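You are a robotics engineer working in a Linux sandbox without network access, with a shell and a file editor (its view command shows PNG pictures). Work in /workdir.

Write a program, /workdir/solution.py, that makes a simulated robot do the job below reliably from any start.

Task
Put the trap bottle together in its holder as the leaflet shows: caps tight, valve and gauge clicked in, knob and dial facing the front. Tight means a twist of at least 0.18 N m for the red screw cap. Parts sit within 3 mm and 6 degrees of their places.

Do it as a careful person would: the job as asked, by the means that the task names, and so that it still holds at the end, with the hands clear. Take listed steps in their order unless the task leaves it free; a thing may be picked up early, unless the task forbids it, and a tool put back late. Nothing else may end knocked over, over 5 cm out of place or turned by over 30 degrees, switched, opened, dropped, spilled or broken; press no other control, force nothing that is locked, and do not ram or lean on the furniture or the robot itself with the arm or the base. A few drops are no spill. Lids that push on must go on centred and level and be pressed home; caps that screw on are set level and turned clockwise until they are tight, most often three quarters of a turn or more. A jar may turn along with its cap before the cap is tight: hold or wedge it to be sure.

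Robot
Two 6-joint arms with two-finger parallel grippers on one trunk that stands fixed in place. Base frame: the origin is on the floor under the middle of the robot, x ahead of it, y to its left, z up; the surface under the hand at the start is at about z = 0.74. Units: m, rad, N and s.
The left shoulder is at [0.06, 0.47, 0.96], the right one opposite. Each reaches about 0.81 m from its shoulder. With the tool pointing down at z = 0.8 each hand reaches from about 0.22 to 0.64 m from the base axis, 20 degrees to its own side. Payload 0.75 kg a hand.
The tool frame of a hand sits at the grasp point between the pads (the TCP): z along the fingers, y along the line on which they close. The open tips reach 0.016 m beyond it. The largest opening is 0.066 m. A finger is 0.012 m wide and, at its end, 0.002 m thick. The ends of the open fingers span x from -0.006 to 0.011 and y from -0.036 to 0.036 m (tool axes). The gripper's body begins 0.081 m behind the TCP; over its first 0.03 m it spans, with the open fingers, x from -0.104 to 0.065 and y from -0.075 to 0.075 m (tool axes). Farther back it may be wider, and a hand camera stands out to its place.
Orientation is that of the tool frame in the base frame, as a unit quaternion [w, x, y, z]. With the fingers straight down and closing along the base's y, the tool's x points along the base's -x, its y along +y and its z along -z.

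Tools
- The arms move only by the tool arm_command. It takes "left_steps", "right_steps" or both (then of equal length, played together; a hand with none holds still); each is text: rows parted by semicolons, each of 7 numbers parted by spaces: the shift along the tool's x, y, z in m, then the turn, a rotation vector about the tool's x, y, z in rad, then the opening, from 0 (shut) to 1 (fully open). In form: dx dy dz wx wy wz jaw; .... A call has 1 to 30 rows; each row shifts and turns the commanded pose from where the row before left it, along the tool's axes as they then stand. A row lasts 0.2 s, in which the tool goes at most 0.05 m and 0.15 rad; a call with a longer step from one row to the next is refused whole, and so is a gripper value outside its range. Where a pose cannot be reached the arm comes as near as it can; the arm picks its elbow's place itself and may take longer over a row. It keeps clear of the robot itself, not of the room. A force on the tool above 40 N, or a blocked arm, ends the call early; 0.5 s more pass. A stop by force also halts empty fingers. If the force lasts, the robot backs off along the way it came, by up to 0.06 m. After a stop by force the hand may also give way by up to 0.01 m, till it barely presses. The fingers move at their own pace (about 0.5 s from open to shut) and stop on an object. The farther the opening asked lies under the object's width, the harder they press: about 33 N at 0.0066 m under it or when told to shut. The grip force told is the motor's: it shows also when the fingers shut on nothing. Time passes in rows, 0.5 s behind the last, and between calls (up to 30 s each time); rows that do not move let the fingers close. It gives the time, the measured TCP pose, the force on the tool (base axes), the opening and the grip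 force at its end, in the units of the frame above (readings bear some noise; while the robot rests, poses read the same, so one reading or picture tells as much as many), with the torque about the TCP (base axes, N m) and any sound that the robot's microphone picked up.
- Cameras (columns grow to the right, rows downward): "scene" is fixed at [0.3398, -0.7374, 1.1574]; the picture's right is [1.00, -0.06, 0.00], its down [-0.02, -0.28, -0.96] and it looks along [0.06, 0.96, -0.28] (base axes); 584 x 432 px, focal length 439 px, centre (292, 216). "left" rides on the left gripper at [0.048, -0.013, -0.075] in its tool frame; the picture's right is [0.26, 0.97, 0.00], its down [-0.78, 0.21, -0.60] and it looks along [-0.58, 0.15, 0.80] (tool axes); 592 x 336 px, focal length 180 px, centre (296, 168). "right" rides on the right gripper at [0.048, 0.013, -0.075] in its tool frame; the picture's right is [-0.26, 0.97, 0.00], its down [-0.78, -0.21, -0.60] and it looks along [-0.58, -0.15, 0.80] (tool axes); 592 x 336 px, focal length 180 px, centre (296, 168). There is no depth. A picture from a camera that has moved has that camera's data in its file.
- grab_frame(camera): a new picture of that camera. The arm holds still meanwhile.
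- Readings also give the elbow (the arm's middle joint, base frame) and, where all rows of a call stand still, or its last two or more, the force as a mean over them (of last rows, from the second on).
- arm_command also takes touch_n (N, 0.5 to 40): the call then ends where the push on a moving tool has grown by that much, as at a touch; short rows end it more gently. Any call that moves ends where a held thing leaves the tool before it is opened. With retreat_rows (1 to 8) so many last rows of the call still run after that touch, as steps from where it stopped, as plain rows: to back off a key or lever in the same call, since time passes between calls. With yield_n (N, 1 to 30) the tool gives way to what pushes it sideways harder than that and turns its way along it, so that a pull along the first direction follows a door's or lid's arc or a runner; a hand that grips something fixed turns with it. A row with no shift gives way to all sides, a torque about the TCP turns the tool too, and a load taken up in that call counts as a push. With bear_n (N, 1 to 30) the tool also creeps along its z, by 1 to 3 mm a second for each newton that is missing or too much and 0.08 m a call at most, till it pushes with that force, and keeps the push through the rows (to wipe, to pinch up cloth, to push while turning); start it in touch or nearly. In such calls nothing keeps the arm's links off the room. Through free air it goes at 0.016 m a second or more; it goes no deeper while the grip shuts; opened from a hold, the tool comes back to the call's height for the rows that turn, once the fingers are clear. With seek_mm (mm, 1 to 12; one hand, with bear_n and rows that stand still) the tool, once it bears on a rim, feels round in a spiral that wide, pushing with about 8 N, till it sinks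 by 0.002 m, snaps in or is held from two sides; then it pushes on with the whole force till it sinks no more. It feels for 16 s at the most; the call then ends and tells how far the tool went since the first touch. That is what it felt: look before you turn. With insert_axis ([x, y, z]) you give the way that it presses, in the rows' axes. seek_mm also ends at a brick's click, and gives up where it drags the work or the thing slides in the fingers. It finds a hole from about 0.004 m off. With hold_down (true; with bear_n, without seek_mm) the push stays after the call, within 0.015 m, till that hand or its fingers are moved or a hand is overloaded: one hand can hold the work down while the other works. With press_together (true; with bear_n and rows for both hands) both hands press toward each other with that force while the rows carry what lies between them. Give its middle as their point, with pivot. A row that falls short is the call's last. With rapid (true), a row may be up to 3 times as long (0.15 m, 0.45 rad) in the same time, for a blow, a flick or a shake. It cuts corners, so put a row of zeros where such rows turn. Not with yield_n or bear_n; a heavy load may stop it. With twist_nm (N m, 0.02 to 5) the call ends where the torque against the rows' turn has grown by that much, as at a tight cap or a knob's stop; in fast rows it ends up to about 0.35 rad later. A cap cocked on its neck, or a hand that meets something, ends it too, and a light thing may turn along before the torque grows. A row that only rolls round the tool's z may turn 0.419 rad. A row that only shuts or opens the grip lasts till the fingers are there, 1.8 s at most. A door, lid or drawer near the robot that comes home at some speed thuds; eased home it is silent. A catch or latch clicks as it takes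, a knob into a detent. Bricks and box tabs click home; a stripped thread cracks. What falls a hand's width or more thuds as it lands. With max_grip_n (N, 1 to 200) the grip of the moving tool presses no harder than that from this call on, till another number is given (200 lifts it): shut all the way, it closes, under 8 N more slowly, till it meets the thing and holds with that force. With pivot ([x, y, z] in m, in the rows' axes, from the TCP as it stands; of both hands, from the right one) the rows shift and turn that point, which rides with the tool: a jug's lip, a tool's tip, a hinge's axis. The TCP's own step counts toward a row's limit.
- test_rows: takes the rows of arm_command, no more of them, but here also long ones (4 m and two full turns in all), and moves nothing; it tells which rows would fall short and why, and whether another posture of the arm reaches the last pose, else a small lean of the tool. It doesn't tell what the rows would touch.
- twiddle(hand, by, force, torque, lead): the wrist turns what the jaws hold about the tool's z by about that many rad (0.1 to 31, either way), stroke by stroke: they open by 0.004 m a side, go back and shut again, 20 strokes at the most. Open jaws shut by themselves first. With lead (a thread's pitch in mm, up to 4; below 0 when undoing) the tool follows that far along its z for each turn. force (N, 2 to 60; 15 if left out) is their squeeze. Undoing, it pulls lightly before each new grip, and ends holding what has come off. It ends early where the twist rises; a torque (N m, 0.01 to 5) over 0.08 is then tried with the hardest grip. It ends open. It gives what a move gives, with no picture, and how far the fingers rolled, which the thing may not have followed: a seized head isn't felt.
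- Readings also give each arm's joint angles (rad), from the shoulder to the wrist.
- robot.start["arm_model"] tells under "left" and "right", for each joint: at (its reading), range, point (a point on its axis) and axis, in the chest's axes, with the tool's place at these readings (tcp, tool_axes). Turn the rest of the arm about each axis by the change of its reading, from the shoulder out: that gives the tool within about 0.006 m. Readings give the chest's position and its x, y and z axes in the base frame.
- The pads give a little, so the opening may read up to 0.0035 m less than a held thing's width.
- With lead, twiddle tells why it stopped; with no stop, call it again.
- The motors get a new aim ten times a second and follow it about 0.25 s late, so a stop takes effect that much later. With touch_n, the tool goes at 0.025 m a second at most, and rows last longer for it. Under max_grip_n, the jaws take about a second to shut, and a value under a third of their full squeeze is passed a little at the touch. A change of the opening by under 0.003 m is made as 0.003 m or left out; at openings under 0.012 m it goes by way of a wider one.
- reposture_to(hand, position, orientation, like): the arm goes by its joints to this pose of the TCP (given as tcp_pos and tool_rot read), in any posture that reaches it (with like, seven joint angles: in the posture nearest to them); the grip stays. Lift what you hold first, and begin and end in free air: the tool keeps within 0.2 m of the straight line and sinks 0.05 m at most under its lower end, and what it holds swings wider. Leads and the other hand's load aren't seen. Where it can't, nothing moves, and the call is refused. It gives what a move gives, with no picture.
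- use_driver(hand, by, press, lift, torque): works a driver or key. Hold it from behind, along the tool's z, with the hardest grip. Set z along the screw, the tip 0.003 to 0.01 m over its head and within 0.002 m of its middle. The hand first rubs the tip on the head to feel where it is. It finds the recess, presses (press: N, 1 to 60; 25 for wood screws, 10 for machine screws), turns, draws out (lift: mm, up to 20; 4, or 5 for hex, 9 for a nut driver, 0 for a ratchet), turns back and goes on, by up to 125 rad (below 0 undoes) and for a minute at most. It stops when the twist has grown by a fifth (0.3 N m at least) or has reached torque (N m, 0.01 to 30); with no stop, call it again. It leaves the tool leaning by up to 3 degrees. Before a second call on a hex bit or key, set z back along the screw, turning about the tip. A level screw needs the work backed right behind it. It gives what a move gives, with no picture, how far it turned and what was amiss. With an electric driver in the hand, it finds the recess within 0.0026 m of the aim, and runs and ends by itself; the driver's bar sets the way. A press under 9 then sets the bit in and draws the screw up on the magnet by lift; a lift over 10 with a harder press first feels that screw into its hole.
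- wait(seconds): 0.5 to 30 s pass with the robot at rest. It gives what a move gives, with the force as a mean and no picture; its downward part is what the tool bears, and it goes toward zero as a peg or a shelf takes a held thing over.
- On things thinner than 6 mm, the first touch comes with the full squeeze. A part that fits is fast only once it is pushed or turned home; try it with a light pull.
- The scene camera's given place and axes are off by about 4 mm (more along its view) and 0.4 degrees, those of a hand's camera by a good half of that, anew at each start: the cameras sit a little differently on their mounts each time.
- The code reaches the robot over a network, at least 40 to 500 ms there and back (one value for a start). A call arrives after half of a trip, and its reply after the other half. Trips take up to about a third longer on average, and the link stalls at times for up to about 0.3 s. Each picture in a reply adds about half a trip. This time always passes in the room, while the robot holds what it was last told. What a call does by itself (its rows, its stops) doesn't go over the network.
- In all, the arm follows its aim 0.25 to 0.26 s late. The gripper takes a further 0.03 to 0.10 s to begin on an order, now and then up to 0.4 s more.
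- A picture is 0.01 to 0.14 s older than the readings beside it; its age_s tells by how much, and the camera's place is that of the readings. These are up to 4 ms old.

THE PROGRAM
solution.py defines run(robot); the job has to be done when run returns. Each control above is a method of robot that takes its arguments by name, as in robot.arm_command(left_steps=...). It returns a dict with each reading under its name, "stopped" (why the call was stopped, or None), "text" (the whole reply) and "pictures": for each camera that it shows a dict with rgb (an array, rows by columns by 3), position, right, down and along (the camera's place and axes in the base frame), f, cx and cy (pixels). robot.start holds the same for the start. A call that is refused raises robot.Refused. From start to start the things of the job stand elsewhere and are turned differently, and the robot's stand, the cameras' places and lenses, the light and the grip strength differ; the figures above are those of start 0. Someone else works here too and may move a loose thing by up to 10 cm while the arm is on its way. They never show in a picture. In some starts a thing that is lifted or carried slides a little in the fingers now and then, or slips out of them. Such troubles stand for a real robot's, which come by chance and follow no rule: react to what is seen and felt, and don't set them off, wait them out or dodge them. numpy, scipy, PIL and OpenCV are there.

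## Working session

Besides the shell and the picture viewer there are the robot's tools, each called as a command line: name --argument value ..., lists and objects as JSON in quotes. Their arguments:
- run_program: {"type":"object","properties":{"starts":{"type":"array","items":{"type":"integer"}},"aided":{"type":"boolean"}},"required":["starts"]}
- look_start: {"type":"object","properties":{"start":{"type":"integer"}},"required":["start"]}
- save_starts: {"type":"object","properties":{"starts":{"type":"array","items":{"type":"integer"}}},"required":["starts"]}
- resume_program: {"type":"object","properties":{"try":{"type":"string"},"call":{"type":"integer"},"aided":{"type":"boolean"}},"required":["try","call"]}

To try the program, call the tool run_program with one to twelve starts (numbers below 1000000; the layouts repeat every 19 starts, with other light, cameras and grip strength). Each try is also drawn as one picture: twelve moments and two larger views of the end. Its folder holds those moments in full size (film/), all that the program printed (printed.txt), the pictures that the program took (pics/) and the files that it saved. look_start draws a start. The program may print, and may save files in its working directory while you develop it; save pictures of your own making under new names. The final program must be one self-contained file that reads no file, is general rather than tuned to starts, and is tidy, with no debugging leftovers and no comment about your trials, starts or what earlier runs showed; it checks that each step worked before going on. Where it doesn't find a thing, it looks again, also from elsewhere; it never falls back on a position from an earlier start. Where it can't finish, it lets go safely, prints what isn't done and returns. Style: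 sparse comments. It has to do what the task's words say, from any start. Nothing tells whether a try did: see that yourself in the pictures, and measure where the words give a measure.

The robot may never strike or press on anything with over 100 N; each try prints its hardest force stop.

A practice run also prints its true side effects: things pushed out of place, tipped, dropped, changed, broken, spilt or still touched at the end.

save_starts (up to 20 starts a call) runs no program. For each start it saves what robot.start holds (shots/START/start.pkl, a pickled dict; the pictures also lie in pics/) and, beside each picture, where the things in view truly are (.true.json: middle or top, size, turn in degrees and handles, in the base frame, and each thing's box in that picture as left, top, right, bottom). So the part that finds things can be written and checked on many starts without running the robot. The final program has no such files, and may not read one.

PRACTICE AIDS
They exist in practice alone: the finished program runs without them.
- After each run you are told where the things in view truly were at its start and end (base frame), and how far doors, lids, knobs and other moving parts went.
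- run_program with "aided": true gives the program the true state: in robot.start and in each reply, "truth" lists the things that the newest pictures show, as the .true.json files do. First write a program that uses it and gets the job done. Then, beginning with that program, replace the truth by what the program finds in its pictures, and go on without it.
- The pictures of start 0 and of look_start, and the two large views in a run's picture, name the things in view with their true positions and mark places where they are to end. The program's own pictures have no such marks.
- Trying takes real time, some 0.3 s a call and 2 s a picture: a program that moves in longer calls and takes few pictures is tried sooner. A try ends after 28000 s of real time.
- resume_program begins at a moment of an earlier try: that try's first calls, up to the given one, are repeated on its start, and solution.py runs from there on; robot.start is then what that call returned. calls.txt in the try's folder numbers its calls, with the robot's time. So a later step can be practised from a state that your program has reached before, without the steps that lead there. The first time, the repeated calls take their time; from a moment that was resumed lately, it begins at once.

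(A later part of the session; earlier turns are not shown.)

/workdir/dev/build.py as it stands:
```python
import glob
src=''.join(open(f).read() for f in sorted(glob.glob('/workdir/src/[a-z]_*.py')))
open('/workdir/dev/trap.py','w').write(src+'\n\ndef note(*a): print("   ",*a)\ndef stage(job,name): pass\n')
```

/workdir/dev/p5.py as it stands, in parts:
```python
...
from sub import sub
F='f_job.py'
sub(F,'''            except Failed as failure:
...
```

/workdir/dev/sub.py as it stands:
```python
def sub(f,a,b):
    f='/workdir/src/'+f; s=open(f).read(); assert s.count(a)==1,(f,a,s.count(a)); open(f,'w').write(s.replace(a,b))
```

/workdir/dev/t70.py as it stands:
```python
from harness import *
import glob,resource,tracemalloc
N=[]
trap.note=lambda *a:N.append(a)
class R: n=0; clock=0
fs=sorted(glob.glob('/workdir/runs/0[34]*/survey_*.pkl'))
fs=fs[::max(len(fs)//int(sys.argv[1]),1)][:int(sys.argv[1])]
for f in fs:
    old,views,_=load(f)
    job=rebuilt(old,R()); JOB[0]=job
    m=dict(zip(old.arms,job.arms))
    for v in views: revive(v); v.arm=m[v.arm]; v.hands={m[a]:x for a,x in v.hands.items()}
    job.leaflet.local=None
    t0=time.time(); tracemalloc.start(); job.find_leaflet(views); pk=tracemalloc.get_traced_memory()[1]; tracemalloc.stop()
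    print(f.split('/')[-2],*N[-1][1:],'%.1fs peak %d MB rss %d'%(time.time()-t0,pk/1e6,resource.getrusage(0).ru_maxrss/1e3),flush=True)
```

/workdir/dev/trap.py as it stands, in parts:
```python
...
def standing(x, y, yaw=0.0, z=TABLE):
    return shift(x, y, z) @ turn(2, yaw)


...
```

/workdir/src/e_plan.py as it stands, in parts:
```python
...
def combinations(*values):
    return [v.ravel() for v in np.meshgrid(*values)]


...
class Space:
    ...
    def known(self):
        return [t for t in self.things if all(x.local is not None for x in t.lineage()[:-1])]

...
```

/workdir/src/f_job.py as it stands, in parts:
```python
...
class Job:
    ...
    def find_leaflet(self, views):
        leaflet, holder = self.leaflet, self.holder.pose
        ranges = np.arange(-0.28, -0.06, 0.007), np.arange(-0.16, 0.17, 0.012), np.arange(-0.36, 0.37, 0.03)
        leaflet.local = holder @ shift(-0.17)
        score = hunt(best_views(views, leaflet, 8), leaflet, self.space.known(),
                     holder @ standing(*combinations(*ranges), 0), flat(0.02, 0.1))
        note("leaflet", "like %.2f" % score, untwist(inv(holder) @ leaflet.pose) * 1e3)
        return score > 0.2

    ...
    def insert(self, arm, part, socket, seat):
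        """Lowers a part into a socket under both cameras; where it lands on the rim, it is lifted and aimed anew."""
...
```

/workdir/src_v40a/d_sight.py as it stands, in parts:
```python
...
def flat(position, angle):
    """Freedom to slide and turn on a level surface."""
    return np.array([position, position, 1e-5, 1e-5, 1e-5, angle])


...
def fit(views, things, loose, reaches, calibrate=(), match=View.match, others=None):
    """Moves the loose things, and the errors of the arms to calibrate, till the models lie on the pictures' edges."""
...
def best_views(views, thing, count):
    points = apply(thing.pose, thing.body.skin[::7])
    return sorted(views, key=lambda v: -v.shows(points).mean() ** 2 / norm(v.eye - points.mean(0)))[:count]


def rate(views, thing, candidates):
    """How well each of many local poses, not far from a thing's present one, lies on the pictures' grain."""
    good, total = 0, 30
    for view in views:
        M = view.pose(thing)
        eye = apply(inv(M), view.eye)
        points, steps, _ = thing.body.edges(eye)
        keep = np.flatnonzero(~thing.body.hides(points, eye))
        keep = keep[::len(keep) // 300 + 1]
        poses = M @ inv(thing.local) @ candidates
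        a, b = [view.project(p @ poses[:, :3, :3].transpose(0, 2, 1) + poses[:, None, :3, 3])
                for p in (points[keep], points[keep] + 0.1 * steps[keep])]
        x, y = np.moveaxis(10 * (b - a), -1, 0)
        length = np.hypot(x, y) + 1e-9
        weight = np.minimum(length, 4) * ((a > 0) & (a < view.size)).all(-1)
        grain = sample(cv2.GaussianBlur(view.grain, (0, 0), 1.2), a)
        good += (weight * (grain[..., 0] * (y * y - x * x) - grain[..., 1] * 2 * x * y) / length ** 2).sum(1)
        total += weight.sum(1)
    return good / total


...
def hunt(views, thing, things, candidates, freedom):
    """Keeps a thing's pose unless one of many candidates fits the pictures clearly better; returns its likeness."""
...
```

```bash
cd /workdir; python - <<'E'
import sys; sys.path.insert(0,'dev')
from sub import sub
sub('d_sight.py','''lies on the pictures' grain."""
    good, total = 0, 30
''','''lies on the pictures' grain."""
    if len(candidates) > 500:
        return np.concatenate([rate(views, thing, candidates[k:k + 500]) for k in range(0, len(candidates), 500)])
    good, total = 0, 30
''')
sub('f_job.py','''        score = hunt(best_views(views, leaflet, 8), leaflet, self.space.known(),
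                     holder @ standing(*combinations(*ranges), 0), flat(0.02, 0.1))
''','''        near, known, freedom = best_views(views, leaflet, 8), self.space.known(), flat(0.02, 0.1)
        score = hunt(near, leaflet, known, holder @ standing(*combinations(*ranges), 0), freedom)
        fit(near, [leaflet], {leaflet: freedom}, [4, 2], others=known)
''')
E
python dev/build.py; cd dev; timeout 200 python t70.py 4; cd ..; grep -n "^class View" -A45 src/d_sight.py; cat dev/t68.py
```

```text
031_start100 like 0.45 [-202.    36.    -0.    -0.    -0.   185.8] 6.1s peak 18 MB rss 336
032_start120 like 0.46 [-221.7  -27.    -0.    -0.    -0.  -102.3] 5.9s peak 17 MB rss 350
036_start145 like 0.44 [-160.4   32.9   -0.     0.    -0.   317.3] 6.0s peak 17 MB rss 350
042_start160 like 0.48 [-181.5   -9.8   -0.    -0.    -0.   -48.3] 6.3s peak 17 MB rss 350
41:class View:
42-    """A hand camera's picture and where the hands were."""
43-
44-    def __init__(self, arm, picture, arms):
45-        self.arm, self.f, self.centre = arm, picture["f"], np.array([picture["cx"], picture["cy"]])
46-        arm.q = inverse(inv(arm.shoulder) @ camera_pose(picture) @ inv(arm.mount))[0]
47-        self.hands = {a: (a.q, a.gap) for a in arms}
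48-        self.slip = SAME
49-        self.update()
50-        rgb = picture["rgb"].astype(np.float32)
51-        grey = rgb[(rgb.min(2) > 70) & (rgb.max(2) < 235) & (np.ptp(rgb, axis=2) < 0.3 * rgb.max(2))]
52-        rgb /= np.median(grey, 0) if len(grey) > 500 else 150
53-        self.light = cv2.GaussianBlur(rgb ** GAMMA, (0, 0), BLUR)
54-        rgb = cv2.GaussianBlur(rgb, (0, 0), BLUR)
55-        self.size = np.array(rgb.shape[1::-1])
56-        self.image = np.log(rgb + 0.25).astype(np.float32)
57-        self.grain = grain_of(self.image)
58-        self.detail = (self.image - cv2.GaussianBlur(self.image, (0, 0), 1.5)).mean(2)
59-        r, g, b = np.moveaxis(np.log(rgb + 0.08), 2, 0)
60-        self.masks = {"blue": ramp(b - np.maximum(r, g), 0.12, 0.3),
61-                      "red": ramp(r - g, 0.25, 0.5) * ramp(b - g, -0.3, -0.15),
62-                      "yellow": ramp(g - b, 0.3, 0.6) * ramp(g - r, -0.5, -0.35) * ramp(r - g, -0.1, 0.0),
63-                      "black": ramp(rgb.max(2), 0.62, 0.42), "white": ramp(rgb.min(2), 0.5, 0.9)}
64-        self.masks = {k: m.astype(np.float32) for k, m in self.masks.items()}
65-
66-    def mounted(self, errors=None):
67-        return self.arm.tool_at(self.hands[self.arm][0], errors) @ self.arm.eye(errors)
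68-
69-    def update(self):
70-        self.camera = self.mounted() @ self.slip
71-        self.eye = self.camera[:3, 3]
72-
73-    def pose(self, thing):
74-        """Where a thing was when the picture was taken."""
75-        if thing.parent is None:
76-            return thing.local
77-        if isinstance(thing.parent, Thing):
78-            return self.pose(thing.parent) @ thing.local
79-        return thing.parent.tool_at(self.hands[thing.parent][0]) @ thing.local
80-
81-    def project(self, points):
82-        p = (points - self.eye) @ self.camera[:3, :3]
83-        return p[..., :2] / np.maximum(p[..., 2:], 1e-3) * self.f + self.centre
84-
85-    def shows(self, points, things=()):
86-        pixels = self.project(points)
from harness import *
from multiprocessing import Pool
trap.note=lambda *a:None
class R: n=0; clock=0
def one(f):
    old,views,part=load('/workdir/runs/'+f)
    job=rebuilt(old,R()); JOB[0]=job
    m=dict(zip(old.arms,job.arms))
    for v in views: revive(v); v.arm=m[v.arm]; v.hands={m[a]:x for a,x in v.hands.items()}
    p=[x for x in job.parts if x.name==part[0].name][0]; was=p.pose.copy(); t0=time.time()
    if '048' in f: job.leaflet.local=job.holder.pose@standing(-0.1337,-0.0536,-0.219,0)
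    s=job.find(views,p,p.looks.rests,[(p.socket,p.seat),(p.store,p.place)])
    try: job.decide(p); plan='plan ok'
    except Failed as e: plan=str(e)
    return '%s %s %.2f diff %s %s %.0fs'%(f,p.name,s,untwist(inv(was)@p.pose)*1e3,plan,time.time()-t0)
fs='048_start200/search_505.pkl 031_start102/search_803.pkl 031_start104/search_785.pkl 031_start104/search_898.pkl 031_start107/search_843.pkl 031_start95/search_985.pkl 042_start160/search_434.pkl 031_start110/search_760.pkl'.split()
with Pool(2) as p:
    for r in p.imap(one,fs): print(r,flush=True)
```

```bash
cd /workdir; python dev/build.py; python dev/final.py /workdir/solution.py; cp solution.py dev/solution_v41.py; awk 'length>120' solution.py; python -c "import solution"; grep -n "len(candidates) > 500" solution.py; grep -n "fit(near, \[leaflet\]" solution.py
```

```text
unused in match_blue {'things'}
unused in places {'score'}
unused in edges {'eye'}
long lines [] 1893 lines
840:    if len(candidates) > 500:
1348:        fit(near, [leaflet], {leaflet: freedom}, [4, 2], others=known)
```

```bash
cd /workdir; ls -d runs/047_*; for d in runs/047_*; do cmp $d/solution.py dev/solution_v39.py && echo "$d same: $(tail -1 $d/printed.txt)"; done; cp runs/047_start211/solution.py solution.py && cmp solution.py dev/solution_v39.py && echo restored
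```

```text
runs/047_start200
runs/047_start201
runs/047_start202
runs/047_start203
runs/047_start204
runs/047_start205
runs/047_start206
runs/047_start207
runs/047_start208
runs/047_start209
runs/047_start210
runs/047_start211
runs/047_start200 same: Not done: gauge (the gauge is nowhere to be seen).
runs/047_start201 same: The trap bottle is put together.
runs/047_start202 same: The trap bottle is put together.
runs/047_start203 same: The trap bottle is put together.
runs/047_start204 same: Not done: gauge (the gauge is nowhere to be seen).
runs/047_start205 same: The trap bottle is put together.
runs/047_start206 same: The trap bottle is put together.
runs/047_start207 same: The trap bottle is put together.
runs/047_start208 same: The trap bottle is put together.
runs/047_start209 same: The trap bottle is put together.
runs/047_start210 same: The trap bottle is put together.
runs/047_start211 same: The trap bottle is put together.
restored
```

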